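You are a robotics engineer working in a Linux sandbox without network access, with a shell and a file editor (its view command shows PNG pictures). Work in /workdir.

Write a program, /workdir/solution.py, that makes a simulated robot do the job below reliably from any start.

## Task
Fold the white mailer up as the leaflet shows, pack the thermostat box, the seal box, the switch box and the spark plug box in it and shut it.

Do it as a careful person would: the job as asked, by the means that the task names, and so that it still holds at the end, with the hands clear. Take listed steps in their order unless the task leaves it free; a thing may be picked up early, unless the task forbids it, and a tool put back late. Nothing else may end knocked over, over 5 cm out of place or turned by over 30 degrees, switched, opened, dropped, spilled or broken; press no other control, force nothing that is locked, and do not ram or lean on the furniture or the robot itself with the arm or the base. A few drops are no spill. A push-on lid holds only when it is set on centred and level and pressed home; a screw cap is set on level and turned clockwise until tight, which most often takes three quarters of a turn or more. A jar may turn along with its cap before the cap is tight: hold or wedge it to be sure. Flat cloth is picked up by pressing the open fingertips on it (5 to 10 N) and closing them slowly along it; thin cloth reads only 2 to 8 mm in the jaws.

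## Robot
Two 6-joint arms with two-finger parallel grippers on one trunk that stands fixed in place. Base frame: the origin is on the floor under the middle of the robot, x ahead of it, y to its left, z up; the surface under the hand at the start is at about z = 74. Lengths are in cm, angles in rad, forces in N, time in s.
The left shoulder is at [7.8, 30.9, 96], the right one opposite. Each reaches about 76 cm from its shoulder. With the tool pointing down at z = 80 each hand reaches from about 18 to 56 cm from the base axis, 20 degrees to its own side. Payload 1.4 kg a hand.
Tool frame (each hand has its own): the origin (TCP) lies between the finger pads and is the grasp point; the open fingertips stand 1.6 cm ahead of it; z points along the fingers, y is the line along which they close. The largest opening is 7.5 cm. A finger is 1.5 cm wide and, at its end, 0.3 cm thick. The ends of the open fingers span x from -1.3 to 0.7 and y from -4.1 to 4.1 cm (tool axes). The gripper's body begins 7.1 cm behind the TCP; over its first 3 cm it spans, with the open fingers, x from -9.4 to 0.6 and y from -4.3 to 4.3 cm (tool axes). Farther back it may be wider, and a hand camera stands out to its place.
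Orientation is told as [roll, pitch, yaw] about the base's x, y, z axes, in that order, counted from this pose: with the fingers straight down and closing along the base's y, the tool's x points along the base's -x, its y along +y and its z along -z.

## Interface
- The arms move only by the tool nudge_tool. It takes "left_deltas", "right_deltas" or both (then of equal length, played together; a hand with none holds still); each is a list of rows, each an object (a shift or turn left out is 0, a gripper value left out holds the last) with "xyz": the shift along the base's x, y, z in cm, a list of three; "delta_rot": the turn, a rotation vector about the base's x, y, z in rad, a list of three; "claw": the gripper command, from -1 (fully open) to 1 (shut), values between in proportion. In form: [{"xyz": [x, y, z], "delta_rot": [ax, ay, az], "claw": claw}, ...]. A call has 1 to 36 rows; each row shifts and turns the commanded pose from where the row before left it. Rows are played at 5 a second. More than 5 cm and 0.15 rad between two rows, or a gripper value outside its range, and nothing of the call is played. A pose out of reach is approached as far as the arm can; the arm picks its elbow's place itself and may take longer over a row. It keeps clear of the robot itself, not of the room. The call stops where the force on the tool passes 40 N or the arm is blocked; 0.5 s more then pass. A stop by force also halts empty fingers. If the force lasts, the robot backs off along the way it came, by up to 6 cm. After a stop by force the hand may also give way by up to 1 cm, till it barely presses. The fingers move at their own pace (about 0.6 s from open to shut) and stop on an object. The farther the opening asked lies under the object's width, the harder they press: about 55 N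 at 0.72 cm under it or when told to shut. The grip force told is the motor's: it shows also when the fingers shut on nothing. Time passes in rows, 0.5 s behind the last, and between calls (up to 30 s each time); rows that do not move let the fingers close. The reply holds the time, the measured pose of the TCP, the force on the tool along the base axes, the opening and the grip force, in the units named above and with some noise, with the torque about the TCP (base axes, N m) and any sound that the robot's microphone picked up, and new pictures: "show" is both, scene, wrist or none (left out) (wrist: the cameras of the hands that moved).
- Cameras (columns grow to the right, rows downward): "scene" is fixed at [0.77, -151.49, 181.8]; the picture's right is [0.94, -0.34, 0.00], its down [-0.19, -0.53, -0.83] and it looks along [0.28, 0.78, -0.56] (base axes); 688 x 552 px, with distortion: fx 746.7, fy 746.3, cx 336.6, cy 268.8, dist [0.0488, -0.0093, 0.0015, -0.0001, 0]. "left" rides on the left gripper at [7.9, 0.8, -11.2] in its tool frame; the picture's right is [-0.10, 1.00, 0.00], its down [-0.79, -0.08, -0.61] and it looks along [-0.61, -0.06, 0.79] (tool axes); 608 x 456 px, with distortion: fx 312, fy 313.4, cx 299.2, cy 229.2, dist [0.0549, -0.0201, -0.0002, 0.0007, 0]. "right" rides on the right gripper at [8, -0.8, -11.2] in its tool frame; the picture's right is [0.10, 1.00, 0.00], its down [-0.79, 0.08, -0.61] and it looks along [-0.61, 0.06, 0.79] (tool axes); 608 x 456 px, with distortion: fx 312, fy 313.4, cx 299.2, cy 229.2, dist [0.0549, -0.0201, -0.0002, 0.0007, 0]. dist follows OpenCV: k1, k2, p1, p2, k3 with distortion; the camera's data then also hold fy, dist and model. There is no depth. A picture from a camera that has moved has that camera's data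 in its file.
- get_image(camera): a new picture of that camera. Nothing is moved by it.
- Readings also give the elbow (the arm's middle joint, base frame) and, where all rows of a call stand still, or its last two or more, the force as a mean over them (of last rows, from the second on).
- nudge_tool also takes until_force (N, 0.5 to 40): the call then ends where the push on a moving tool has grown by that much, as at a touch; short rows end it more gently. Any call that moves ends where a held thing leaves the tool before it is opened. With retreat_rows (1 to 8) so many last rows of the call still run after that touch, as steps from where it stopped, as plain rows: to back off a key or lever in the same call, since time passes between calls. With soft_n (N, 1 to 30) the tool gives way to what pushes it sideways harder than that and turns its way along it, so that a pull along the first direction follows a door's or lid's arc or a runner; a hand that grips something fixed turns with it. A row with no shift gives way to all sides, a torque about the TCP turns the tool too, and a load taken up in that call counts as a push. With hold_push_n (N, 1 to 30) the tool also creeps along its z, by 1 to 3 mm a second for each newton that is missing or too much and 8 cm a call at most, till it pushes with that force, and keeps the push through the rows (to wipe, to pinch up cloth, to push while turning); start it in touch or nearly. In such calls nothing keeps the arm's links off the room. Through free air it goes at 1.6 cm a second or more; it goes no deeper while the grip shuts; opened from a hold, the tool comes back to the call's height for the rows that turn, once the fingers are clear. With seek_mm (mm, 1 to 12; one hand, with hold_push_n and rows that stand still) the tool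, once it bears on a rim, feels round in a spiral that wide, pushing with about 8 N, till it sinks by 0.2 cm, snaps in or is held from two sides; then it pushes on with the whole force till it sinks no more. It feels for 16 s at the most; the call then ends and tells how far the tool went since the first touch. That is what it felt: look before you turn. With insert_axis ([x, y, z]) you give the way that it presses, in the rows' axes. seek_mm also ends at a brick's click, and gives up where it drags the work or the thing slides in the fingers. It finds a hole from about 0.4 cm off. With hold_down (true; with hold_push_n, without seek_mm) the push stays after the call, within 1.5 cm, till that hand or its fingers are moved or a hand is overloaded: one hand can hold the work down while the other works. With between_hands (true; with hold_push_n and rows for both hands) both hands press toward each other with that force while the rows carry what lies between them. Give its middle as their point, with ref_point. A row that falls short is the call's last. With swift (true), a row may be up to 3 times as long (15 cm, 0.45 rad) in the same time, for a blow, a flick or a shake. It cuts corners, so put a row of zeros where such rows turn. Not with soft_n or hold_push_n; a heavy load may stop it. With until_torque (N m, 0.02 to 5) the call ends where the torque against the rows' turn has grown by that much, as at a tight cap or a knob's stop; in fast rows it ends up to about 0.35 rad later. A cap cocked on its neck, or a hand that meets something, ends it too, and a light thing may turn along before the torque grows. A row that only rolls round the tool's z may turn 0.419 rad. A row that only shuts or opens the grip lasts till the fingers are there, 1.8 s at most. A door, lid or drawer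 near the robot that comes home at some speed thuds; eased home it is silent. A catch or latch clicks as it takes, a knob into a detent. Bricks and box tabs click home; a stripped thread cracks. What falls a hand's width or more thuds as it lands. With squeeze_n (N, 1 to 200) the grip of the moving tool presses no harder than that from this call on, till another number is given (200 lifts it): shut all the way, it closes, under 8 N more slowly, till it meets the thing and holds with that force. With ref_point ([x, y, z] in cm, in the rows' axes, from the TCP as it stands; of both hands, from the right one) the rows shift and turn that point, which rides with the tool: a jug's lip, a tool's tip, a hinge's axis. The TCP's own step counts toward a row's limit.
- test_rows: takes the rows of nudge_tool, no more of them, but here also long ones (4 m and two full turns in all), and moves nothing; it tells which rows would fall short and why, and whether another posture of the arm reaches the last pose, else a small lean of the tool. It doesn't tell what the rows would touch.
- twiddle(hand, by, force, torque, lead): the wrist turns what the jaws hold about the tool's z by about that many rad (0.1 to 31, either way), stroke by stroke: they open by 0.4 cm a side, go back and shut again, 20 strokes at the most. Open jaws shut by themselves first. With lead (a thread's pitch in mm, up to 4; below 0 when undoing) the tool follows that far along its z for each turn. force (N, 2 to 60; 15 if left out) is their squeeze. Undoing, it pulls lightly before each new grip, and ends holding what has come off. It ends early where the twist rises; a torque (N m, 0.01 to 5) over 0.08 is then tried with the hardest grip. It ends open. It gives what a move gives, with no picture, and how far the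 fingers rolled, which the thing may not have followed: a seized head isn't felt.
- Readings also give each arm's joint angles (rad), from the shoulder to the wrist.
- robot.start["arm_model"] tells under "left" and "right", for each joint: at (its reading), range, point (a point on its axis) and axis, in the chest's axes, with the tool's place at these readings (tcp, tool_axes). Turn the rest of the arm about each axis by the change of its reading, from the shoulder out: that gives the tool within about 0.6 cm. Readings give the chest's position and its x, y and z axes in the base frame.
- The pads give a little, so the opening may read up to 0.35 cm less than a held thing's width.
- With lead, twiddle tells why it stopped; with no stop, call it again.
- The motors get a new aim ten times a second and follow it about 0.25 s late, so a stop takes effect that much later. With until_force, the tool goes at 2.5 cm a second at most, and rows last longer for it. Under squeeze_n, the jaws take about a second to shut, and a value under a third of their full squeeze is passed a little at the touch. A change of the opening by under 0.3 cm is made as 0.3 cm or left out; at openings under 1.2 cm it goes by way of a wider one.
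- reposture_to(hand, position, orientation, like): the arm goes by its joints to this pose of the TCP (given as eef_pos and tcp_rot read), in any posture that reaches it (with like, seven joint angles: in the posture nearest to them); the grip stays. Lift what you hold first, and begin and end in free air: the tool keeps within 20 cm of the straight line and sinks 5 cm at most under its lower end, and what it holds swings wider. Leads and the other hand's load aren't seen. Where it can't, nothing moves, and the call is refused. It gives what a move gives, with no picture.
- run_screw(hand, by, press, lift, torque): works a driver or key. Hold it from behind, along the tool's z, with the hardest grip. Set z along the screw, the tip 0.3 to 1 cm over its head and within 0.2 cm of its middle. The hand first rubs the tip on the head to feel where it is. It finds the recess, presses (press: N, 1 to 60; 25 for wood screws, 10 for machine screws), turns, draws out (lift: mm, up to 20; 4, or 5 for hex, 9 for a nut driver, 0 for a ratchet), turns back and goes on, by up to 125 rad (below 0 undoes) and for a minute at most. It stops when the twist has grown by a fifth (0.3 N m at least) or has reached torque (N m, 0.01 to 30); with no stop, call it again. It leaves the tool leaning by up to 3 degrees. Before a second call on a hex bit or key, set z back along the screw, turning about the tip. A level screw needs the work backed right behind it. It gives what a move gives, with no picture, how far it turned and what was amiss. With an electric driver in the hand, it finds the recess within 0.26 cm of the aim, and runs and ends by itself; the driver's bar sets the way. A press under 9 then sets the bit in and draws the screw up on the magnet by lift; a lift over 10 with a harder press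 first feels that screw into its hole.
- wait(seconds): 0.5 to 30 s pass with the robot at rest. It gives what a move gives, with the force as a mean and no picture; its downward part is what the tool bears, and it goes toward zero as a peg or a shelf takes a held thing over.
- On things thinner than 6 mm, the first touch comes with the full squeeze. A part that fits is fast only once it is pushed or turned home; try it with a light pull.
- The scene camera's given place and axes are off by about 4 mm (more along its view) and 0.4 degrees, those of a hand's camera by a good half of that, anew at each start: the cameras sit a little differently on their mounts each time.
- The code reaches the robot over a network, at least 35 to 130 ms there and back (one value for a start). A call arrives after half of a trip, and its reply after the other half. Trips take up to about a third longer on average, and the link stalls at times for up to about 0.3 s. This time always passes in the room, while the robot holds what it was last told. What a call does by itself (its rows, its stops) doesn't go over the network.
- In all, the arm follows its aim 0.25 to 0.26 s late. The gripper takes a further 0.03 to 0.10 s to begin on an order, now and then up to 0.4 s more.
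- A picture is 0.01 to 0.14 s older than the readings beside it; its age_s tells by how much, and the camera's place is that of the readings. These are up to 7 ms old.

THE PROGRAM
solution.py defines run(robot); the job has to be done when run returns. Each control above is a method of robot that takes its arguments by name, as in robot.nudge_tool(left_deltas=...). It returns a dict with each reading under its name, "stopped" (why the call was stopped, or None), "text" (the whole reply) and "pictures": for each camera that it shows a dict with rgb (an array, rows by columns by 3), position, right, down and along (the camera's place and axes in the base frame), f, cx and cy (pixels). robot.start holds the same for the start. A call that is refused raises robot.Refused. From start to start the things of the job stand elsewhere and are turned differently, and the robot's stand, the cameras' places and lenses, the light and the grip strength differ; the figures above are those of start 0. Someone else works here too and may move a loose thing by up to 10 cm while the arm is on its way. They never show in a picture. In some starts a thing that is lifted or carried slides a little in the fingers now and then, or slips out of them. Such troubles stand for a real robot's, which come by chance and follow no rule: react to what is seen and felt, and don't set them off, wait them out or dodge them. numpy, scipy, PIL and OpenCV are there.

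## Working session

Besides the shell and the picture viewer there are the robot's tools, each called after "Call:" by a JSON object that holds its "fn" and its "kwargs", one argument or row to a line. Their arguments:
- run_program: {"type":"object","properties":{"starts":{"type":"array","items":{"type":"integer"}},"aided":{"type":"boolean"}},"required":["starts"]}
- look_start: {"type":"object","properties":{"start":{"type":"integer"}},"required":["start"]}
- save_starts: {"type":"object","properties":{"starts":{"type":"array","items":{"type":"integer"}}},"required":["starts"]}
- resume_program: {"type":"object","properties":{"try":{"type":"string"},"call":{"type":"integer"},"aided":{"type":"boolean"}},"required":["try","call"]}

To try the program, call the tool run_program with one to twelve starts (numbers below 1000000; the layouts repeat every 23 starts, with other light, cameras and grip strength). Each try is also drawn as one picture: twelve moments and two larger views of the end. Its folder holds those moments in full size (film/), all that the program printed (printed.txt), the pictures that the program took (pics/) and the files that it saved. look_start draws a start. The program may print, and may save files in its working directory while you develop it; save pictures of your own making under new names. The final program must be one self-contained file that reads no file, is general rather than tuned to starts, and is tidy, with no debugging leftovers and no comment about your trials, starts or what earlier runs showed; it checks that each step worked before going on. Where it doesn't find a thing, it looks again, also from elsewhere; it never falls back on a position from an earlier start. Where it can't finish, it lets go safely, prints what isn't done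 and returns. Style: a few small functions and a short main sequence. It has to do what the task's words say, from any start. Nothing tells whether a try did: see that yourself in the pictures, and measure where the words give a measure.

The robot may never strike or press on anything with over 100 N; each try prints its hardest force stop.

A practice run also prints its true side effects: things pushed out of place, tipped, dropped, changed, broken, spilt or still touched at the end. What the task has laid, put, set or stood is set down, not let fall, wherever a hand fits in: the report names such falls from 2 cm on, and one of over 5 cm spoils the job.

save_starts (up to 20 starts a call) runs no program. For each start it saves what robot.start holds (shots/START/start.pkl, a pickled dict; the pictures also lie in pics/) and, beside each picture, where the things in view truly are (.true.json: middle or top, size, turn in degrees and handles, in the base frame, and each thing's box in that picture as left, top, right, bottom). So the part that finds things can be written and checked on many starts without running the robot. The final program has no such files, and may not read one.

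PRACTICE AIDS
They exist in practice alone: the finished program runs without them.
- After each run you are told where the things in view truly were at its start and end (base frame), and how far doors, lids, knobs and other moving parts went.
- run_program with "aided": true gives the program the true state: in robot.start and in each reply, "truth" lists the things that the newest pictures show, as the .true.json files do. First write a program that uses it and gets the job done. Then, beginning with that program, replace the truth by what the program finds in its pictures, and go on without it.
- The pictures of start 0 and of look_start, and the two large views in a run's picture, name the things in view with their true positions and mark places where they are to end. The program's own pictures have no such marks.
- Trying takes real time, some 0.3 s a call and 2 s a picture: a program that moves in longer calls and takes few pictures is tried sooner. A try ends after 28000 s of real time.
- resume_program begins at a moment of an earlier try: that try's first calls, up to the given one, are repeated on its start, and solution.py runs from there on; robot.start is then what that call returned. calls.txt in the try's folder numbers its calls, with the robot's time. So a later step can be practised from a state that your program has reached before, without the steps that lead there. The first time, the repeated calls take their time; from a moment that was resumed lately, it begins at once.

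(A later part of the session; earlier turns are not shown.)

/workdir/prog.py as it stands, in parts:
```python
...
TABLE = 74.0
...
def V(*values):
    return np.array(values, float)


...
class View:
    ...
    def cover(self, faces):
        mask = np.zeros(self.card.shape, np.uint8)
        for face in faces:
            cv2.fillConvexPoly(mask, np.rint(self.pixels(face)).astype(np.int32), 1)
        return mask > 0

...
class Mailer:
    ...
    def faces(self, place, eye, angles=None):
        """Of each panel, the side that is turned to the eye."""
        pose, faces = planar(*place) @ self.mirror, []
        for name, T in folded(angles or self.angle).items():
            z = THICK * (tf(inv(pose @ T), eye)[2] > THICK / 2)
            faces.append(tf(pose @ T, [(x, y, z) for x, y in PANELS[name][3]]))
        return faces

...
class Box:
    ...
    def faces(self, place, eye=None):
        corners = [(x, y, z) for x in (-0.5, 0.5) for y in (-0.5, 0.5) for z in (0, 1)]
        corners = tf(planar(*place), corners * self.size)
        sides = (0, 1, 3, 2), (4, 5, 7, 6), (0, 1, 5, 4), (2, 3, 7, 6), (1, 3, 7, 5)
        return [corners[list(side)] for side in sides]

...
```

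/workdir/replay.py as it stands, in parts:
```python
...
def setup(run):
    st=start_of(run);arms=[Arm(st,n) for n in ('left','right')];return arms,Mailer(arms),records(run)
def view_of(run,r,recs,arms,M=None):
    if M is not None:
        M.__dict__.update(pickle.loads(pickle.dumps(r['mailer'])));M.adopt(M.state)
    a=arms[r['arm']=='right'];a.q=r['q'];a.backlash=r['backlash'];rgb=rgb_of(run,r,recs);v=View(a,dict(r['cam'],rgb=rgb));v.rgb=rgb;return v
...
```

Call:
{"fn": "run_program", "kwargs": {
  "starts": [0,9,14],
  "aided": true
}}

```text
start 0: the program ran to its end; ended at 157 s after 117 calls; force stops 0; side effects: none; picture: runs/052_start0/film.png
truly, at the start (base frame, cm): white mailer middle [48.7, -4.3, 74.1], turned 39.0 degrees; thermostat box middle [61.3, 17.5, 75.3], turned 8.0 degrees; white mailer inside top [48.4, -4.0, 74.3], turned 39.0 degrees; seal box middle [56.7, 28.8, 74.9], turned -98.0 degrees; switch box middle [51.9, -43.5, 75.3], turned -19.0 degrees; spark plug box middle [41.0, -53.7, 75.1], turned -59.0 degrees; white mailer left inner wall middle [34.6, -15.8, 74.1], turned to -0.0 degrees (shut 90.0, open 0.0); white mailer left wall top middle [37.1, -13.8, 74.1], turned to -0.0 degrees (shut 90.0, open 0.0); white mailer left outer wall middle [39.6, -11.8, 74.1], turned to -0.0 degrees (shut 90.0, open 0.0); white mailer left front ear middle [45.4, -17.2, 74.1], turned to -0.0 degrees (shut 90.0, open 0.0); white mailer left back ear middle [35.4, -5.0, 74.1], turned to 0.0 degrees (shut 90.0, open 0.0); white mailer left lid wing middle [31.0, 1.8, 74.1], turned to 0.0 degrees (shut 90.0, open 0.0); white mailer front wall middle [53.7, -10.5, 74.1], turned to 0.0 degrees (shut 90.0, open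 0.0); white mailer back wall middle [43.6, 1.9, 74.1], turned to -0.0 degrees (shut 90.0, open 0.0); white mailer tuck flap middle [33.8, 13.8, 74.1], turned to -0.0 degrees (shut 90.0, open 0.0); white mailer lid middle [38.6, 8.0, 74.1], turned to -0.0 degrees (shut 90.0, open 0.0)
truly, at the end (base frame, cm): white mailer middle [48.7, -4.3, 74.1], turned 39.0 degrees; thermostat box middle [61.3, 17.5, 75.3], turned 8.0 degrees; white mailer inside top [48.4, -4.0, 74.3], turned 39.0 degrees; seal box middle [56.7, 28.8, 74.9], turned -98.0 degrees; switch box middle [51.9, -43.5, 75.3], turned -19.0 degrees; spark plug box middle [41.0, -53.7, 75.1], turned -59.0 degrees; white mailer left inner wall middle [34.6, -15.8, 74.1], turned to -0.0 degrees (shut 90.0, open 0.0); white mailer tuck flap middle [33.8, 13.8, 74.1], turned to -0.0 degrees (shut 90.0, open 0.0); white mailer left wall top middle [37.1, -13.8, 74.1], turned to -0.0 degrees (shut 90.0, open 0.0); white mailer left outer wall middle [39.6, -11.8, 74.1], turned to -0.0 degrees (shut 90.0, open 0.0); white mailer left front ear middle [45.4, -17.2, 74.1], turned to -0.0 degrees (shut 90.0, open 0.0); white mailer right lid wing middle [46.2, 14.3, 74.1], turned to 0.0 degrees (shut 90.0, open 0.0); white mailer lid middle [38.6, 8.0, 74.1], turned to -0.0 degrees (shut 90.0, open 0.0); white mailer left back ear middle [35.4, -5.0, 74.1], turned to 0.0 degrees (shut 90.0, open 0.0); white mailer left lid wing middle [31.0, 1.8, 74.1], turned to 0.0 degrees (shut 90.0, open 0.0); white mailer back wall middle [43.6, 1.9, 74.1], turned to -0.0 degrees (shut 90.0, open 0.0)
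truly, parts that move: white mailer left inner wall turns from 90 (shut) to 0 (open) degrees: -0 at the start, -0 to -0 on the way, -0 at the end; white mailer left wall top turns from 90 (shut) to 0 (open) degrees: -0 at the start, -0 to -0 on the way, -0 at the end; white mailer left outer wall turns from 90 (shut) to 0 (open) degrees: -0 at the start, -0 to -0 on the way, -0 at the end; white mailer left front ear turns from 90 (shut) to 0 (open) degrees: -0 at the start, -0 to -0 on the way, -0 at the end; white mailer left back ear turns from 90 (shut) to 0 (open) degrees: 0 at the start, 0 to 0 on the way, 0 at the end; white mailer left lid wing turns from 90 (shut) to 0 (open) degrees: 0 at the start, 0 to 0 on the way, 0 at the end; white mailer front wall turns from 90 (shut) to 0 (open) degrees: 0 at the start, 0 to 0 on the way, 0 at the end; white mailer back wall turns from 90 (shut) to 0 (open) degrees: -0 at the start, -0 to -0 on the way, -0 at the end
Stopped: the mailer is not where it was. Not done: make room, fold the back wall, fold the front wall, fold the first side, turn to the other side, fold the second side, pack the thermostat box, pack the switch box, pack the seal box, pack the spark plug box, fold the left wing, fold the right wing, fold the tuck flap, shut the lid

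start 9: the program ran to its end; ended at 594 s after 357 calls; force stops 0; side effects: none; picture: runs/052_start9/film.png
truly, at the start (base frame, cm): white mailer middle [39.4, -4.5, 74.1], turned -91.0 degrees; thermostat box middle [35.1, 28.5, 75.3], turned 165.0 degrees; white mailer inside top [39.8, -4.5, 74.3], turned -91.0 degrees; seal box middle [52.8, 32.2, 74.9], turned -61.0 degrees; switch box middle [40.7, -30.8, 75.3], turned 60.0 degrees; spark plug box middle [45.7, -41.7, 75.1], turned 151.0 degrees; white mailer right front ear middle [31.3, -15.0, 74.1], turned to -0.0 degrees (shut 90.0, open 0.0); white mailer front wall middle [31.4, -4.3, 74.1], turned to 0.0 degrees (shut 90.0, open 0.0); white mailer right outer wall middle [39.2, -16.2, 74.1], turned to -0.0 degrees (shut 90.0, open 0.0); white mailer right wall top middle [39.1, -19.4, 74.1], turned to -0.0 degrees (shut 90.0, open 0.0); white mailer right inner wall middle [39.0, -22.6, 74.1], turned to -0.0 degrees (shut 90.0, open 0.0); white mailer right back ear middle [47.1, -15.4, 74.1], turned to 0.0 degrees (shut 90.0, open 0.0); white mailer back wall middle [47.5, -4.7, 74.1], turned to -0.0 degrees (shut 90.0, open 0.0); white mailer left front ear middle [31.8, 6.5, 74.1], turned to -0.0 degrees (shut 90.0, open 0.0); white mailer left outer wall middle [39.7, 7.3, 74.1], turned to -0.0 degrees (shut 90.0, open 0.0); white mailer left wall top middle [39.8, 10.5, 74.1], turned to -0.0 degrees (shut 90.0, open 0.0)
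truly, at the end (base frame, cm): white mailer middle [42.4, 0.5, 74.2], turned -98.0 degrees; thermostat box middle [35.1, 28.5, 75.3], turned 165.0 degrees; white mailer inside top [42.8, 0.5, 74.3], turned -98.0 degrees; seal box middle [52.8, 32.2, 74.9], turned -61.0 degrees; switch box middle [55.1, -34.9, 75.3], turned -6.0 degrees; spark plug box middle [45.7, -41.7, 75.1], turned 151.0 degrees; white mailer right front ear middle [33.1, -9.0, 74.2], turned to 0.0 degrees (shut 90.0, open 0.0); white mailer left front ear middle [36.2, 12.3, 74.2], turned to 0.0 degrees (shut 90.0, open 0.0); white mailer right inner wall middle [39.8, -17.4, 74.2], turned to -0.0 degrees (shut 90.0, open 0.0); white mailer right wall top middle [40.3, -14.3, 74.2], turned to -0.0 degrees (shut 90.0, open 0.0); white mailer right outer wall middle [40.7, -11.1, 74.2], turned to 0.0 degrees (shut 90.0, open 0.0); white mailer left wall top middle [44.6, 15.3, 74.2], turned to -0.0 degrees (shut 90.0, open 0.0); white mailer left outer wall middle [44.2, 12.1, 74.2], turned to 0.1 degrees (shut 90.0, open 0.0); white mailer left inner wall middle [45.1, 18.5, 74.2], turned to -0.0 degrees (shut 90.0, open 0.0); white mailer front wall middle [34.5, 1.7, 74.2], turned to 0.0 degrees (shut 90.0, open 0.0); white mailer right back ear middle [48.7, -11.3, 74.2], turned to 0.0 degrees (shut 90.0, open 0.0)
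truly, parts that move: white mailer right front ear turns from 90 (shut) to 0 (open) degrees: -0 at the start, -0 to -0 on the way, 0 at the end; white mailer front wall turns from 90 (shut) to 0 (open) degrees: 0 at the start, 0 to 0 on the way, 0 at the end; white mailer right outer wall turns from 90 (shut) to 0 (open) degrees: -0 at the start, -0 to -0 on the way, 0 at the end; white mailer right wall top turns from 90 (shut) to 0 (open) degrees: -0 at the start, -0 to -0 on the way, -0 at the end; white mailer right inner wall turns from 90 (shut) to 0 (open) degrees: -0 at the start, -0 to -0 on the way, -0 at the end; white mailer right back ear turns from 90 (shut) to 0 (open) degrees: 0 at the start, 0 to 0 on the way, 0 at the end; white mailer back wall turns from 90 (shut) to 0 (open) degrees: -0 at the start, -0 to -0 on the way, -0 at the end; white mailer left front ear turns from 90 (shut) to 0 (open) degrees: -0 at the start, -0 to -0 on the way, 0 at the end
Stopped: the blank does not slide to its place. Not done: make room, fold the back wall, fold the front wall, fold the first side, turn to the other side, fold the second side, pack the thermostat box, pack the switch box, pack the seal box, pack the spark plug box, fold the left wing, fold the right wing, fold the tuck flap, shut the lid

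start 14: the program ran to its end; ended at 686 s after 430 calls; force stops 0; side effects: none; picture: runs/052_start14/film.png
truly, at the start (base frame, cm): white mailer middle [49.8, 8.1, 74.1], turned 179.0 degrees; thermostat box middle [64.9, 26.3, 75.3], turned -122.0 degrees; white mailer inside top [49.8, 7.7, 74.3], turned 179.0 degrees; seal box middle [46.7, 40.5, 74.9], turned 47.0 degrees; switch box middle [53.3, -39.1, 75.3], turned -143.0 degrees; spark plug box middle [57.4, -27.2, 75.1], turned -175.0 degrees; white mailer right inner wall middle [31.6, 8.6, 74.1], turned to -0.0 degrees (shut 90.0, open 0.0); white mailer right wall top middle [34.8, 8.5, 74.1], turned to -0.0 degrees (shut 90.0, open 0.0); white mailer right front ear middle [39.2, 16.3, 74.1], turned to -0.0 degrees (shut 90.0, open 0.0); white mailer right outer wall middle [38.0, 8.4, 74.1], turned to -0.0 degrees (shut 90.0, open 0.0); white mailer right back ear middle [38.8, 0.5, 74.1], turned to 0.0 degrees (shut 90.0, open 0.0); white mailer front wall middle [50.0, 16.1, 74.1], turned to 0.0 degrees (shut 90.0, open 0.0); white mailer right lid wing middle [39.6, -7.6, 74.1], turned to 0.0 degrees (shut 90.0, open 0.0); white mailer back wall middle [49.6, 0.0, 74.1], turned to -0.0 degrees (shut 90.0, open 0.0); white mailer lid middle [49.4, -7.8, 74.1], turned to -0.0 degrees (shut 90.0, open 0.0); white mailer left front ear middle [60.7, 15.8, 74.1], turned to -0.0 degrees (shut 90.0, open 0.0)
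truly, at the end (base frame, cm): white mailer middle [40.4, 0.0, 74.1], turned -90.0 degrees; thermostat box middle [64.9, 26.3, 75.3], turned -122.0 degrees; white mailer inside top [40.8, 0.0, 74.3], turned -90.0 degrees; seal box middle [46.7, 40.5, 74.9], turned 47.0 degrees; switch box middle [52.5, -47.1, 75.3], turned 160.0 degrees; spark plug box middle [57.4, -27.2, 75.1], turned -175.0 degrees; white mailer left lid wing middle [46.2, 9.8, 85.0], turned to -1.1 degrees (shut 90.0, open 0.0); white mailer right lid wing middle [46.2, -9.8, 85.0], turned to 0.0 degrees (shut 90.0, open 0.0); white mailer left inner wall middle [40.4, 13.6, 78.5], turned to 72.7 degrees (shut 90.0, open 0.0); white mailer tuck flap middle [46.1, 0.0, 92.4], turned to 16.0 degrees (shut 90.0, open 0.0); white mailer left wall top middle [40.4, 14.7, 75.8], turned to 31.5 degrees (shut 90.0, open 0.0); white mailer right front ear middle [34.8, -10.8, 76.9], turned to -5.9 degrees (shut 90.0, open 0.0); white mailer left front ear middle [37.2, 8.4, 77.1], turned to 90.3 degrees (shut 90.0, open 0.0); white mailer right inner wall middle [40.5, -18.2, 74.4], turned to 0.7 degrees (shut 90.0, open 0.0); white mailer left outer wall middle [40.4, 11.6, 74.9], turned to 14.2 degrees (shut 90.0, open 0.0); white mailer right wall top middle [40.5, -15.0, 74.2], turned to 0.9 degrees (shut 90.0, open 0.0)
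truly, parts that move: white mailer right inner wall turns from 90 (shut) to 0 (open) degrees: -0 at the start, -0 to 0.7 on the way, 0.7 at the end; white mailer right wall top turns from 90 (shut) to 0 (open) degrees: -0 at the start, -0 to 1 on the way, 0.9 at the end; white mailer right front ear turns from 90 (shut) to 0 (open) degrees: -0 at the start, -19.3 to -0 on the way, -5.9 at the end; white mailer right outer wall turns from 90 (shut) to 0 (open) degrees: -0 at the start, -0.4 to 4.2 on the way, 0.8 at the end; white mailer right back ear turns from 90 (shut) to 0 (open) degrees: 0 at the start, -62.2 to 0 on the way, -28.4 at the end; white mailer front wall turns from 90 (shut) to 0 (open) degrees: 0 at the start, 0 to 143.4 on the way, 83.8 at the end; white mailer right lid wing turns from 90 (shut) to 0 (open) degrees: 0 at the start, 0 to 0 on the way, 0 at the end; white mailer back wall turns from 90 (shut) to 0 (open) degrees: -0 at the start, -0 to 156.1 on the way, 88.2 at the end
Stopped: it did not come out right. Not done: fold the first side, turn to the other side, fold the second side, pack the thermostat box, pack the switch box, pack the seal box, pack the spark plug box, fold the left wing, fold the right wing, fold the tuck flap, shut the lid
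```

```bash
cd /workdir && ./L 052 0 '^## 1' | grep -v ' box ' | head -12; echo; ./L 052 9 '^## 1' | grep  'drag' | head -12; echo;  ./L 052 14 '^## 1' '^## 2'| grep 'drag' | head -12
```

```text
## 1 make room (call 33)
49 look:791>travel L(5.4 29.6 25.2)e(0.1 0.1 0.2)F(2 -2 2)o0.00 R(-22.4 -4.8 25.1)e(-0.1 -0.1 0.1)F(1 -1 1)o0.00
50   see l look:793 0.91 ok err(-0.25 0.05 -0.0) sd 0.17 
51   see r look:793 0.88 ok err(-0.22 0.06 0.0) sd 0.17 
52 drag:971>approach>travel R(-0.2 -1.6 7.2)e(-0.2 -0.1 -0.1)F(-4 1 0)o6.97
53   see r drag:971>approach 0.00/0.09 NO err(-0.22 0.06 0.0) sd 0.22 
STUCK drag:971>approach the mailer is not where it was
54 back_off:1420 L(5.6 29.6 25.3)e(0.1 0.1 0.2)F(1 -1 1)o0.00
55 back_off:1421>release:880>grip L(5.5 29.6 25.3)e(0.0 0.1 0.2)F(2 -2 2)o0.00
56 back_off:1420 R(-0.1 -1.5 7.3)e(-0.1 0.0 -0.0)F(-6 1 0)o6.97
57 back_off:1421>release:880>grip R(-0.1 -1.4 7.3)e(-0.1 0.1 -0.0)F(-5 1 0)o7.45
58 back_off:1426 R(-2.7 -4.5 20.9)e(0.5 -0.5 -0.1)F(-0 0 -2)o7.45

76 drag:971>approach>travel R(0.3 -1.6 7.3)e(0.3 -0.1 0.0)F(-0 0 2)o6.95
77   see r drag:971>approach 0.86 ok err(-0.08 0.33 -0.2) sd 0.20 
78 drag:974 R(0.4 -1.8 0.3)e(0.4 -0.3 -0.0)F(4 -2 24)o6.93
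79 drag:975 R(0.6 -2.8 -0.1)e(2.8 -2.3 -0.4)F(13 -6 31)o6.88
80 drag:976 R(-2.5 0.1 8.7)e(-0.3 0.6 0.4)F(1 1 -2)o6.95 | M(39.9 -3.7 -92 z0.2 t0) 
87 drag:971>approach>travel R(0.3 -1.5 7.2)e(0.3 -0.0 -0.1)F(-0 1 0)o7.00
88   see r drag:971>approach 0.85 ok err(-0.10 0.26 0.2) sd 0.19 
89 drag:974 R(0.7 -1.8 0.2)e(0.7 -0.3 -0.1)F(2 -2 21)o6.98
90 drag:975 R(0.2 -2.5 -0.0)e(1.9 -1.6 -0.3)F(9 -4 28)o6.95
91 drag:976 R(-2.0 -0.4 8.5)e(-0.3 0.4 0.2)F(1 1 -2)o7.00 | M(40.1 -3.4 -93 z0.1 t0) 
98 drag:971>approach>travel R(0.2 -1.6 7.0)e(0.2 -0.1 -0.3)F(0 1 1)o7.00
99   see r drag:971>approach 0.86 ok err(-0.11 0.29 0.9) sd 0.19 

52 drag:971>approach>travel L(0.3 -1.7 7.0)e(0.3 -0.2 -0.3)F(0 -0 1)o6.99
53   see l drag:971>approach 0.40/0.47 NO err(0.25 0.36 -0.3) sd 0.23 
STUCK drag:971>approach the mailer is not where it was
80 drag:971>approach>travel L(0.2 -1.8 7.2)e(0.2 -0.3 -0.1)F(-1 -1 1)o6.99
81   see l drag:971>approach 0.72 ok err(0.29 0.23 -0.3) sd 0.21 
82 drag:974 L(0.5 -2.1 0.2)e(0.5 -0.6 -0.1)F(2 -3 21)o6.99
83 drag:975 L(11.5 10.1 0.4)e(1.2 0.0 0.1)F(-5 -6 16)o7.01 | M(42.7 -0.8 -176 z0.1 t0) 
84 drag:976 L(10.1 10.6 8.6)e(-0.2 0.6 0.3)F(0 -0 -2)o6.99
88 drag:971>approach>travel R(0.2 -1.2 7.2)e(0.2 0.3 -0.1)F(-1 1 0)o6.98
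89   see r drag:971>approach 0.82 ok err(0.09 0.64 -0.9) sd 0.21 
90 drag:974 R(0.6 -0.9 0.1)e(0.6 0.6 -0.2)F(-1 3 21)o6.97
91 drag:975 R(4.3 1.9 0.1)e(1.0 0.8 -0.2)F(-7 -4 15)o6.97 | M(39.7 -3.3 -176 z0.1 t0) 
```

```bash
cd /workdir && CARD=card python3 replay.py 052_start0 53 && cp /tmp/a.png /tmp/a1.png && CARD=card python3 replay.py 052_start14 53 && python3 -c "
import cv2,numpy as np
cv2.imwrite('/tmp/a.png',np.vstack([cv2.imread('/tmp/a1.png'),cv2.imread('/tmp/a.png')]))"; W=210 ./L 052 14 '^## 2' | grep -v ' box ' | grep -E 'peel:10[12][0-9] |^##|NOT' | head -20;  W=230 ./L 052 14 '^## 4' 'NOT OK'
```

```text
## 2 fold the back wall (call 134)
137 peel:1015 R(-3.2 -7.8 1.6)e(-0.2 0.0 -0.0)F(-2 3 1)o7.50
142 peel:1017 R(-2.9 -8.0 -0.1)e(0.1 -0.2 -0.2)F(-0 1 23)o7.47
143 peel:1018 R(-2.9 -7.8 -0.0)e(0.1 -0.3 -0.2)F(1 -2 21)o6.40
144 peel:1019 R(-3.0 -6.5 1.5)e(0.0 0.2 -0.7)F(2 -2 15)o4.64 | F=8 
146 peel:1022 R(-3.1 -7.4 7.4)e(-0.1 -0.3 -0.1)F(-1 0 -2)o7.50
149 peel:1015 R(-3.0 -7.5 1.5)e(0.0 0.3 -0.1)F(-2 3 2)o7.50
154 peel:1017 R(-3.0 -7.9 -0.1)e(0.0 -0.0 -0.3)F(1 -1 24)o7.47
155 peel:1018 R(-2.9 -7.5 -0.0)e(0.1 -0.1 -0.2)F(2 -1 21)o6.31
156 peel:1019 R(-3.0 -7.0 1.7)e(0.0 -0.2 -0.5)F(2 -3 16)o5.38 | F=46 
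158 peel:1022 R(-3.1 -7.4 7.7)e(-0.1 -0.3 0.2)F(-1 -0 -2)o7.47 | M(38.9 -4.2 -175 z0.2 t0) F=21 
161 peel:1015 R(-3.3 23.4 1.3)e(-0.3 0.1 -0.3)F(0 -0 0)o7.47
164 peel:1017 R(-3.0 23.4 -0.2)e(0.0 0.0 -0.3)F(1 0 24)o7.47
165 peel:1018 R(-3.0 23.0 -0.2)e(0.0 0.2 -0.3)F(1 3 23)o6.57
166 peel:1019 R(-2.9 21.5 1.1)e(0.1 -0.7 -0.9)F(-2 -1 21)o4.12
168 peel:1022 R(-2.5 22.8 7.4)e(0.5 0.1 0.0)F(-0 -0 -2)o7.50
171 peel:1015 R(-3.0 23.4 1.6)e(0.0 -0.0 -0.1)F(-0 1 2)o7.50
175 peel:1017 R(-3.1 23.5 -0.2)e(-0.1 0.1 -0.4)F(0 1 24)o7.49
176 peel:1018 R(-3.0 23.1 -0.2)e(-0.0 0.2 -0.3)F(-2 1 24)o6.40
177 peel:1019 R(-2.9 21.5 1.1)e(0.1 -0.7 -0.9)F(-2 -1 20)o3.89 | M(39.0 -4.5 -175 z0.2 t0) 
## 4 fold the first side (call 267)
268 take_front:1133>approach>travel R(-4.2 -5.9 23.0)e(-0.2 -0.2 -0.1)F(-3 4 -2)o4.02
269   see r take_front:1133>approach 0.83 ok err(0.44 0.21 0.1) sd 0.18 +back ear -26/-32
270 take_front:1134 R(-3.9 -5.9 8.1)e(0.1 -0.2 0.0)F(0 -1 2)o4.02
271 take_front:1135 R(-4.0 -5.9 3.4)e(0.0 -0.3 0.3)F(0 -0 1)o4.02
272 take_front:1136>grip R(-3.9 -6.0 3.3)e(0.1 -0.3 0.2)F(0 0 4)o0.26 | M(39.4 -3.7 -174 z0.2 t0) F=90 B=85 
273 take_front:1141 R(-3.8 -1.1 3.7)e(0.5 -0.4 0.3)F(-3 2 1)o0.26 | M(40.8 0.0 -90 z0.5 t2) 
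274 take_front:1142 R(-4.1 -1.0 3.1)e(0.2 -0.2 -0.0)F(-1 -0 17)o0.26 | M(40.7 -0.1 -90 z0.2 t0) 
275   see l fold_side:1246 0.78 ok err(0.27 0.13 -0.0) sd 0.20 +back ear -26/-32
276 fold_ears:1194>fold_in:1182>approach>travel L(19.2 -7.7 2.8)e(0.2 -0.5 -0.4)F(-0 1 1)o0.00
277   see l fold_ears:1194>fold_in:1182>approach 0.73 ok err(0.33 0.05 1.4) sd 0.19 -front ear -11/-6
278 fold_ears:1194>fold_in:1183 L(12.1 -7.6 3.3)e(0.1 -0.3 0.1)F(1 4 -2)o0.00
279 fold_ears:1194>fold_in:1184>sweep L(12.2 -5.5 3.2)e(0.0 0.3 -0.0)F(-2 -4 1)o0.00 | Lfe=2 
280 fold_ears:1194>fold_in:1184>sweep L(11.9 -4.6 3.1)e(-0.1 -0.8 -0.1)F(1 -5 1)o0.00 | Lfe=19 
281 fold_ears:1194>fold_in:1184>sweep L(11.4 -3.7 3.1)e(0.0 -0.8 -0.2)F(2 -5 2)o0.00 | Lfe=38 
282 fold_ears:1194>fold_in:1184>sweep L(10.6 -1.8 3.4)e(-0.0 0.3 0.2)F(1 -3 1)o0.00 | Lfe=68 
283 fold_ears:1194>fold_in:1184>sweep L(8.5 -1.7 3.3)e(-0.2 -0.2 0.1)F(1 -3 2)o0.00 | Lfe=100 
284 fold_ears:1194>fold_in:1184>sweep L(6.7 -2.3 3.3)e(-0.1 -0.4 0.1)F(1 3 -2)o0.00 | Lfe=131 
285 fold_ears:1194>fold_in:1184>sweep L(5.5 -3.5 3.0)e(0.0 -0.5 -0.3)F(-0 3 -2)o0.00 | Lfe=157 
286 fold_ears:1194>fold_in:1184>sweep>wait
287 fold_ears:1194>fold_in:1185 L(17.4 -0.5 3.1)e(-0.1 0.2 -0.2)F(-1 -3 2)o0.00 | Lfe=89 
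288 fold_ears:1194>fold_in:1182>approach>travel L(18.0 8.2 3.1)e(-0.1 -0.3 0.0)F(-1 -3 1)o0.00
289   see l fold_ears:1194>fold_in:1182>approach 0.71 ok err(0.32 0.03 0.6) sd 0.20 
290 fold_ears:1194>fold_in:1183 L(12.0 8.9 2.8)e(1.0 0.3 -0.1)F(4 -3 2)o0.00 | Lbe=-38 
291 fold_ears:1194>fold_in:1184>sweep L(12.4 8.1 3.1)e(0.6 0.8 0.0)F(1 4 -1)o0.00 | B=91 Lbe=-28 
292 fold_ears:1194>fold_in:1184>sweep L(12.7 5.7 2.9)e(0.5 -0.1 -0.2)F(0 4 -1)o0.00 | Lbe=3 
293 fold_ears:1194>fold_in:1184>sweep L(11.7 3.0 2.8)e(-0.2 -0.9 -0.5)F(1 4 -2)o0.00 | Lbe=40 
294 fold_ears:1194>fold_in:1184>sweep L(10.3 1.6 3.0)e(0.1 -0.5 -0.5)F(1 3 -3)o0.00 | Lbe=70 
295 fold_ears:1194>fold_in:1184>sweep L(8.4 1.0 2.8)e(0.1 -0.6 -0.7)F(1 -0 2)o0.00 | Lbe=98 
296 fold_ears:1194>fold_in:1184>sweep L(6.8 1.6 3.0)e(0.1 -0.6 -0.5)F(2 -2 2)o0.00 | B=82 Lfe=95 Lbe=121 
297 fold_ears:1194>fold_in:1184>sweep L(5.3 2.8 3.2)e(-0.3 -0.3 -0.1)F(3 -3 2)o0.00 | B=78 Lfe=89 Lbe=144 
298 fold_ears:1194>fold_in:1184>sweep L(5.2 3.0 3.3)e(-0.2 -0.3 -0.0)F(2 -3 1)o0.00
299 fold_ears:1194>fold_in:1184>sweep>wait | Lbe=148 
300 fold_ears:1194>fold_in:1185 L(17.6 1.0 3.6)e(0.1 0.2 0.0)F(-1 2 -3)o0.00 | Lfe=75 Lbe=85 
301 fold_ears:1196 L(12.2 0.2 3.2)e(0.2 0.2 -0.3)F(-0 0 -2)o3.96 | Lfe=90 
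302 roll:1211>approach>travel L(26.0 -1.1 6.7)e(0.2 -0.1 -0.5)F(-3 -4 1)o0.00
303   see l roll:1211>approach 0.86 ok err(0.24 0.20 -0.1) sd 0.17 
304 roll:1214 R(-4.5 -4.8 4.2)e(-0.1 0.4 -0.2)F(-1 -3 1)o0.26 | M(40.9 -0.8 -90 z1.1 t4) 
305 roll:1215 L(19.2 -1.4 0.6)e(-0.2 -0.4 -0.4)F(1 3 -3)o0.00
306 roll:1216 L(19.3 -1.3 2.3)e(-0.1 -0.3 -0.3)F(1 2 -2)o0.00 R(-4.2 -5.5 3.0)e(-0.1 0.0 -0.1)F(-2 0 20)o0.26 | M(40.7 -0.6 -91 z0.2 t0) Lo=11 Lt=6 Li=5 
307 roll:1217 L(9.8 -1.0 7.6)e(-0.6 -0.4 0.3)F(0 3 -0)o3.38 | Lo=89 Lbe=89 
308 roll:1219 L(7.9 -1.1 5.5)e(-0.4 -0.3 0.1)F(0 -3 6)o3.41 | Lt=63 Li=47 
309 roll:1221 L(6.9 -1.1 1.2)e(-0.6 -0.1 -0.0)F(2 -2 2)o3.11 | Li=96 
310 roll:1223 L(8.1 -1.0 1.2)e(-0.4 -0.0 -0.1)F(-3 3 -0)o0.91 | Li=117 
311 roll:1224>grip L(7.9 -1.0 1.2)e(-0.4 0.0 -0.0)F(-2 2 0)o0.85
312 seat:1230>grip L(7.7 -1.0 1.3)e(-0.6 0.0 0.1)F(-3 2 -2)o1.56 | Lt=59 
313 seat:1231 L(7.8 -1.1 2.4)e(-0.7 -0.1 -0.2)F(-0 -0 -4)o1.33
314 seat:1232>grip L(8.0 -1.1 2.4)e(-0.5 -0.2 -0.2)F(-2 0 0)o0.86 | Li=120 
315 seat:1233>wait
316 seat:1234 L(8.1 -1.3 2.1)e(-0.4 -0.3 -0.1)F(1 -3 19)o0.86
317 seat:1235 L(8.0 -1.1 2.3)e(-0.5 -0.1 0.5)F(0 -6 9)o0.86
318 seat:1230>grip L(8.1 -1.2 1.6)e(-0.4 -0.2 -0.2)F(0 -2 2)o1.47
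319 seat:1231 L(7.8 -0.9 2.5)e(-0.7 0.1 -0.1)F(-1 -1 -3)o1.47 | Lt=55 Li=116 
320 seat:1232>grip L(8.0 -1.0 2.4)e(-0.5 0.0 -0.1)F(-1 0 -0)o0.94 | Li=120 
321 seat:1233>wait | Lt=59 
322 seat:1234 L(8.3 -1.7 0.7)e(-0.2 -0.7 -1.5)F(-3 2 7)o0.95
323 seat:1235 L(8.0 -1.3 1.0)e(-0.5 -0.3 -0.8)F(-3 -1 0)o0.92
324 seat:1230>grip L(8.0 -1.3 0.9)e(-0.5 -0.3 -0.8)F(-1 0 -0)o1.53
325 seat:1231 L(7.8 -1.0 2.6)e(-0.7 0.0 -0.0)F(-1 0 -2)o1.53 | Lt=54 
326 seat:1232>grip L(8.0 -1.0 2.5)e(-0.5 0.0 -0.0)F(-1 1 1)o0.91 | Lt=58 
327 seat:1233>wait
328 seat:1234 L(8.2 -1.3 1.7)e(-0.3 -0.3 -0.5)F(-1 0 12)o0.94 | Lt=61 
329 seat:1235 L(8.0 -1.0 1.8)e(-0.5 -0.0 0.0)F(-1 -2 6)o0.90
330 leave_wall:1169 L(8.0 -1.0 1.8)e(-0.5 -0.0 0.0)F(-1 -2 5)o0.90
331 leave_wall:1170>grip L(8.1 -1.0 1.8)e(-0.4 0.0 0.0)F(-1 0 2)o2.60 | Lt=55 Li=114 
332 leave_wall:1171 L(13.0 -4.5 13.6)e(-0.5 0.5 0.6)F(-3 2 0)o2.60 | Lt=34 Li=72 
333 leave_front:1148 R(-4.1 -5.2 3.2)e(0.1 0.2 0.0)F(-3 -1 5)o0.26 | Lo=52 
334 leave_front:1149>grip R(-4.2 -5.2 3.2)e(0.0 0.2 0.0)F(-0 0 0)o2.96 | F=84 
335 leave_front:1150 R(-13.8 -6.5 15.5)e(0.2 0.6 0.4)F(1 2 -0)o2.96 | Lbe=85 
336 look:791>travel L(21.8 -7.1 24.6)e(-0.1 -0.1 -0.4)F(0 -4 -2)o0.00 R(-22.1 -6.9 25.1)e(-0.0 0.1 0.1)F(-1 -3 -3)o0.00
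337   see l look:793 0.49/0.49 ok err(0.01 1.44 1.5) sd 0.31 front 90/84 back 90/81 +back ear 90/85 +outer 90/52 +top 83/34 +inner 97/72 -back ear -25/-30
338   see r look:793 0.48/0.77 ok err(0.09 -0.00 1.1) sd 0.19 front 90/84 back 87/81 lid -9/-3 +back ear 90/85 +outer 93/52 +top 83/34 +inner 97/72
  JUDGE +outer 93 -> 50 true 52.0
337   see l look:793 0.78 ok err(0.16 0.05 1.1) sd 0.18 front 90/84 back 86/81 lid -9/-3 +back ear 90/85 +top 83/34 +inner 97/72
338   see r look:793 0.66 ok err(0.12 0.04 1.0) sd 0.15 front 89/84 lid -9/-3 +back ear 90/85 +outer 40/52 +top 82/34 +inner 97/72
NOT OK fold the first side
```

View /tmp/a.png

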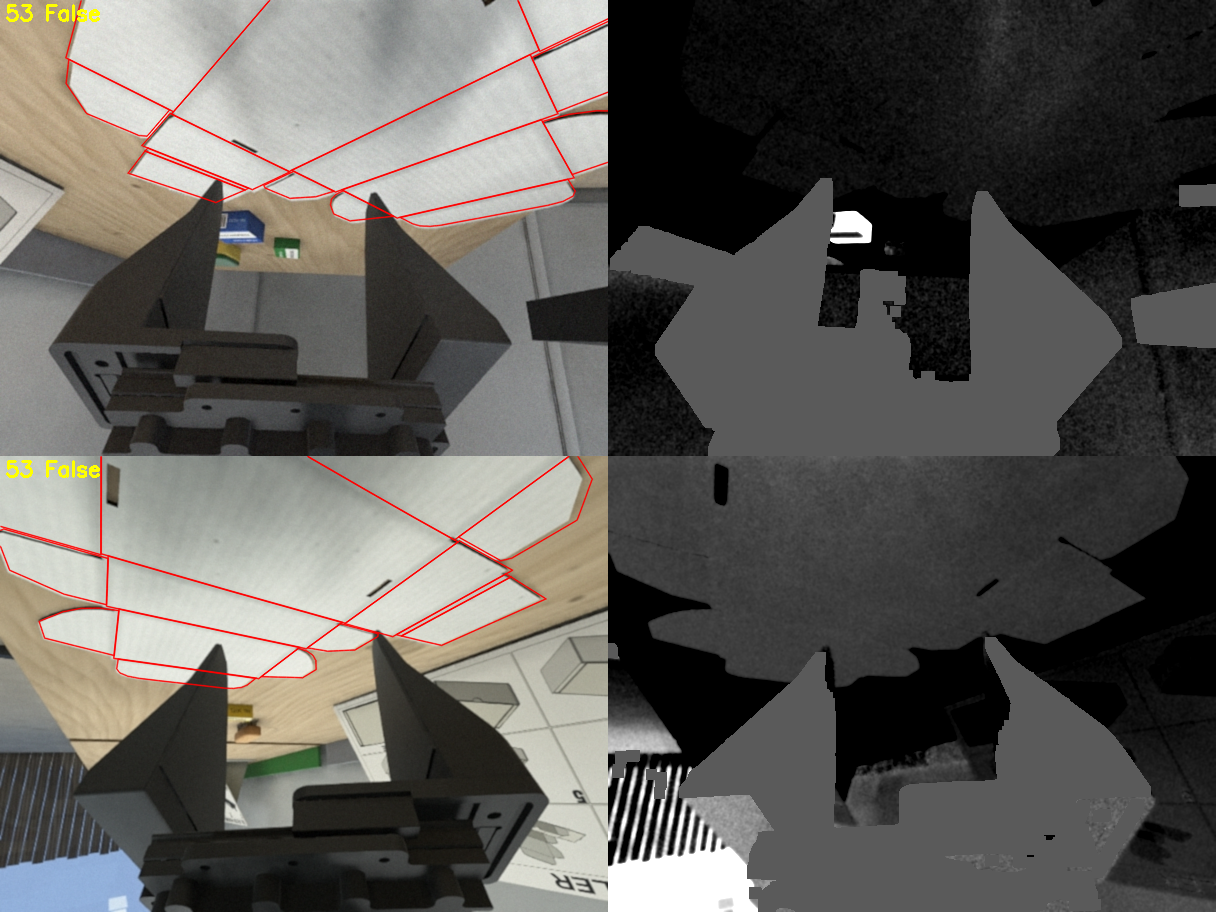

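```bash
cd /workdir && W=170 ./L 052 14 '^177' '^## 3' | grep -E 'peel:101[89]'; ls old; grep -n "def " old/v1_*.py | grep -i "roll\|seat\|side"
```

```text
177 peel:1019 R(-2.9 21.5 1.1)e(0.1 -0.7 -0.9)F(-2 -1 20)o3.89 | M(39.0 -4.5 -175 z0.2 t0) 
186 peel:1018 R(-2.9 23.1 -0.2)e(0.1 0.3 -0.3)F(2 2 22)o6.31
187 peel:1019 R(-2.8 21.6 1.1)e(0.2 -0.6 -0.9)F(-2 0 18)o3.91
197 peel:1018 R(-3.0 23.1 -0.2)e(0.0 0.3 -0.3)F(3 3 22)o6.29 | M(39.1 -4.9 -175 z0.2 t0) 
198 peel:1019 R(-2.8 21.7 1.2)e(0.2 -0.5 -0.8)F(-2 -1 19)o4.22 | T=6 
216 peel:1018 R(-3.0 23.1 -0.2)e(0.0 0.3 -0.3)F(1 2 20)o6.45
217 peel:1019 R(-2.8 22.6 1.5)e(0.2 0.4 -0.5)F(-1 2 18)o4.93 | T=44 
ana1.py
ana2.py
ana3.py
ana4.py
ana5.py
ana6.py
ana7.py
ana8.py
cl.py
core.py
core_old.py
core_v2.py
dev.py
e1.py
e10.py
e11.py
e12.py
e13.py
e14.py
e15.py
e16.py
e17.py
e2.py
e3.py
e4.py
e5.py
e6.py
e7.py
e8.py
e9.py
f1.py
f2.py
geo.py
kin.py
lib0.py
lib1.py
mk
mock.py
model.py
moves.py
r.py
t1.py
t2.py
v1_core.py
v1_dev.py
v1_f1.py
v1_f2.py
v1_mk
v1_mock.py
v1_model.py
v1_moves.py
v1_shape.py
v1_vis.py
vis.py
old/v1_core.py:81:    def order(s,q,side,wrench):
old/v1_f1.py:3:def sided(bot,S,a):
old/v1_f1.py:6:def seat_wall(bot,a,B):
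old/v1_f1.py:19:def seat(bot,L,R,S):
old/v1_f1.py:30:def roll(bot,a,h,B,A,rest,tipped):
old/v1_f1.py:46:def side_left(bot,L,R,S):
old/v1_model.py:1:def both_sides(half): return half+[(-x,y) for x,y in half[::-1]]
```

```bash
cd /workdir && sed -n 1,70p old/v1_f1.py | cut -c1-220; grep -l "click" runs/*/log.txt runs/*/printed.txt 2>/dev/null | head -20
```

```text
def refresh(bot,S,tag='look'):
    S['B']=now(bot,S['B'],tag);angles_true(bot,S['A'])
def sided(bot,S,a):
    return (S['B'],S['A']) if a is bot.R else (S['B']@MIRROR,flip(S['A']))
def wall_grip(B,y=-1,z=2.2,**k): return Step(B,V(8.49,y,z),Rx(30)@aim(180,0,-90),**k)
def seat_wall(bot,a,B):
    for attempt in range(3):
        bot.grip(a,1.5);bot.move(a,wall_grip(B,z=2.6),rest=0)
        bot.grip(a,0,squeeze_n=8);bot.wait(.5)
        r=bot.move(a,wall_grip(B,z=2.2,F=V(0,0,-14),rows=4));state(bot,'press '+err(bot,a,B))
        bot.move(a,wall_grip(B,z=1.8),rest=0)
        if 'click' in r['text'] or MOCK: return
    raise Fail('no click')
def hold_wall(bot,a,B):
    bot.grip(a,1.5);bot.move(a,wall_grip(B));bot.grip(a,0,squeeze_n=40);bot.move(a,wall_grip(B,F=V(0,0,-15),rows=3))
def leave_wall(bot,a,B):
    bot.move(a,wall_grip(B),rest=0);bot.grip(a,2.6,squeeze_n=200)
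    bot.move(a,wall_grip(B,-3.5,9),wall_grip(B@frame([3,0,0]),-6,14),speed=10,rest=0)
def seat(bot,L,R,S):
    if bot.at=='side_right' and not MOCK: L.cmd=L.chain(L.q)[0];L.lost=True;press_front(bot,L,S['B'])
    B=S['B'];seat_wall(bot,R,B);S['A'].update(Ro=90,Rt=90,Ri=90,B=89)
    expect(bot,None,{});bot.move(R,wall_grip(B),rest=0);bot.grip(R,2.6,squeeze_n=200)
    bot.move(R,wall_grip(B,-2,7.5),wall_grip(B@frame([6,0,0]),-3,10),speed=10,rest=0)
    bot.move(L,front_grip(B),rest=0);bot.grip(L,3,squeeze_n=200)
    bot.move(L,front_grip(B@frame([-2,0,0]),5),front_grip(B@frame([-10,-2,0]),12),speed=12,rest=0)
    refresh(bot,S);B=S['B']
    bot.move(R,wall_grip(B,-2,7.5,w=3.4),wall_grip(B,z=2.6),speed=10,rest=0);hold_wall(bot,R,B);refresh(bot,S)
def ears_left(bot,L,R,S):
    B,A=sided(bot,S,L);ears(bot,L,B,A);tuck_ears(bot,L,B);refresh(bot,S)
def roll(bot,a,h,B,A,rest,tipped):
    C=B@crease('Ro',A)@frame([0,-1,0]);expect(bot,B,A,('F','Ro','Rt','Ri','Lo','Lt','Li','Lfe','Lbe'))
    def tool(lean,tilt): return Rx(tilt)@aim(180,lean,-90)
    bot.travel({a:Step(C,V(17,0,7),tool(58,12),w=0)})
    bot.move(h,rest(),tipped,speed=6);state(bot,'lifted')
    bot.move(a,Step(C,V(15,0,1.2),tool(58,12)),Step(C,V(10.6,0,.8),tool(58,12)),speed=7,free=True);state(bot,'under')
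    bot.both({h:[rest(),rest(F=V(0,0,-17),rows=3)],a:[Step(C,V(10.6,0,2.5),tool(58,12))]},speed=5);state(bot,'down')
    if 'truth' in bot.last: B=pose(bot)@np.diag([np.sign(np.linalg.det(B)),1,1,1]);C=B@crease('Ro',A)@frame([0,-1,0])
    def at(p,lean,w,F=(0,0,0),tilt=30): return Step(C,p,tool(lean,tilt),F,w=w,finger=1)
    def go(tag,*steps,**kw): bot.move(a,*steps,rest=0,**kw);state(bot,'%s %.2f %s'%(tag,a.opening,err(bot,a,C)))
    go('up',*[at(polar(t,10.4-u*2.5)-polar(t+90,.4),58-28*u,3.4*u*u,polar(t+90,1),12+18*u) for u,t in zip(np.linspace(0,1,6),np.linspace(25,92,6))],speed=10)
    go('top',*[at(V(0,0,5.81)+polar(t,2.1)-polar(t+90,np.interp(t,(90,180),(.4,.3))),np.interp(t,(90,195),(30,15)),3.3,polar(t+90,3.5)) for t in (110,130,150,170,185,195)],speed=4)
    go('down',at(V(-2.6,0,4),10,3.3,V(1,0,-3)),at(V(-2.8,0,2.4),3,3.3,V(1,0,-1)),at(V(-3,0,1.1),0,3.3),speed=4)
    go('close',at(V(-2.3,0,1.1),0,2.5),at(V(-.8,0,1.1),0,.8),speed=2,squeeze_n=35)
    bot.grip(a,0,squeeze_n=35);state(bot,'pinch %.2f %s'%(a.opening,err(bot,a,C)))
    seat_wall(bot,a,B)
def side_left(bot,L,R,S):
    B,A=sided(bot,S,L)
    roll(bot,L,R,B,A,lambda **k:wall_grip(B@MIRROR,**k),wall_grip(B@about((-8.8,0,0),Ry(-7.5))@frame([0,0,.3])@MIRROR))
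    S['A'].update(Lo=90,Lt=90,Li=90);refresh(bot,S)
    leave_wall(bot,L,S['B']@MIRROR);leave_wall(bot,R,S['B']);expect(bot,S['B'],S['A'])
    bot.travel({a:rest_step(a) for a in (L,R)});refresh(bot,S)
BOX={'thermostat box':(5.6,5.2,2.6),'switch box':(5.8,3.2,2.6),'seal box':(6,4,1.8),'spark plug box':(8.5,2.3,2.3)}
def pack_box(bot,a,B,name,x0,x1,y,z,along):
    bot.look('scene');t=[x for x in things(bot.truth or []) if x['name']==name]
    p,yaw=(t[0]['centre'],t[0]['yaw']) if t else {'thermostat box':((33,45.2),165),'switch box':((32.9,-43.9),60),'seal box':((52.8,32.2),-61),'spark plug box':((45.7,-41.7),151)}[name]
    lean=20 if along else 38
    for h in sorted(yaw+V(0,180),key=lambda h:-np.cos((h-radial(a,V(p[0],p[1],0)))*D)):
        st=Step(FLOOR,V(p[0],p[1],.8),aim(h,lean),w=7.5)
        if a.solve(st.T) is not None and a.solve(lifted(st,9).T) is not None: break
    else: raise Fail('reach')
    bot.travel({a:lifted(st,8)});bot.move(a,st,speed=7,free=True)
    bot.grip(a,0,squeeze_n=10);w=a.opening;log('box grip',w,name,lean,h)
    rise(bot,[a],9.5)
    at=lambda x,y,z,**k:Step(B,V(x,y,z),Rx(17)@aim(180,lean) if along else aim(90,lean),**k)
    bot.travel({a:at(x0+9,-4,9.5)})
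    bot.move(a,at(x0,-2,9.5),at(x0,y-.5,8),at(x0,y,z+1.6),speed=10,free=True);bot.settle(a)
    bot.move(a,at(x1,y,z+1.4),at(x1,y,z+.75+.3*along),speed=4);log(err(bot,a,B))
    bot.grip(a,w+1.1,squeeze_n=200)
    bot.move(a,at(x1,y-1.5,9),at(x1+6,-6,12),speed=12,rest=0)
def pack(bot,L,R,S):
runs/042_start9/log.txt
runs/043_start9/log.txt
runs/044_start9/log.txt
runs/045_start9/log.txt
runs/046_start9/log.txt
runs/045_start9/printed.txt
```

```bash
cd /workdir && cat > /tmp/t.py <<'E'
import sys;sys.path.insert(0,'/workdir')
from replay import *
for run in ('052_start14','051_start9','051_start0'):
    run='runs/'+run;arms,M,recs=setup(run);o={'left':[],'right':[]}
    for r in recs[:60:2]+recs[61::3]:
        v=view_of(run,r,recs,arms,M)
        rgb=cv2.GaussianBlur(v.rgb.astype(np.float32),(0,0),.8);R,g,b=rgb.transpose(2,0,1)
        blue,green=(b-R)/(b+R+10),(2*g-R-b)/(2*g+R+b+20)
        t=v.cover([V([x, y, TABLE], [x + 5, y, TABLE], [x + 5, y + 10, TABLE], [x, y + 10, TABLE]) for x in range(35, 65, 5) for y in range(-50, 50, 10)])&np.isfinite(v.blue)
        c=v.cover(M.faces(M.place,v.eye));c=cv2.dilate(np.uint8(c),np.ones((15,15)))>0
        m=t&~c;k=c&np.isfinite(v.blue)
        if m.sum()>3000 and k.sum()>3000 and r['n']>3: o[r['arm']].append((np.median(blue[m]),np.median(green[m]),np.median(R[m]),np.median(blue[k]),np.median(green[k]),np.median(R[k])))
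    for n in o: a=np.array(o[n]);print(run,n,len(a),'mean',a.mean(0).round(3),'sd',(a.std(0)*[100,100,1,100,100,1]).round(1))
E
python3 /tmp/t.py
```

```text
runs/052_start14 left 20 mean [ -0.15   0.03 160.74  -0.01   0.02 194.22] sd [ 0.3  0.1 10.2  0.4  0.2 24.7]
runs/052_start14 right 24 mean [ -0.18   0.01 203.75  -0.04   0.01 228.82] sd [ 0.6  0.2 17.4  0.9  0.2 29.2]
runs/051_start9 left 13 mean [ -0.15   0.01 166.89  -0.01   0.   206.06] sd [ 0.3  0.  11.6  2.   0.2 30.5]
runs/051_start9 right 30 mean [ -0.19   0.   191.46  -0.05  -0.   206.19] sd [ 0.5  0.1 13.8  1.6  0.1 14.1]
runs/051_start0 left 24 mean [ -0.13   0.01 146.32   0.01   0.   190.89] sd [ 0.4  0.1 11.4  0.9  0.1 24.1]
runs/051_start0 right 7 mean [ -0.15   0.01 178.47  -0.01   0.01 205.63] sd [ 0.5  0.1 18.6  0.8  0.1 29.4]
```

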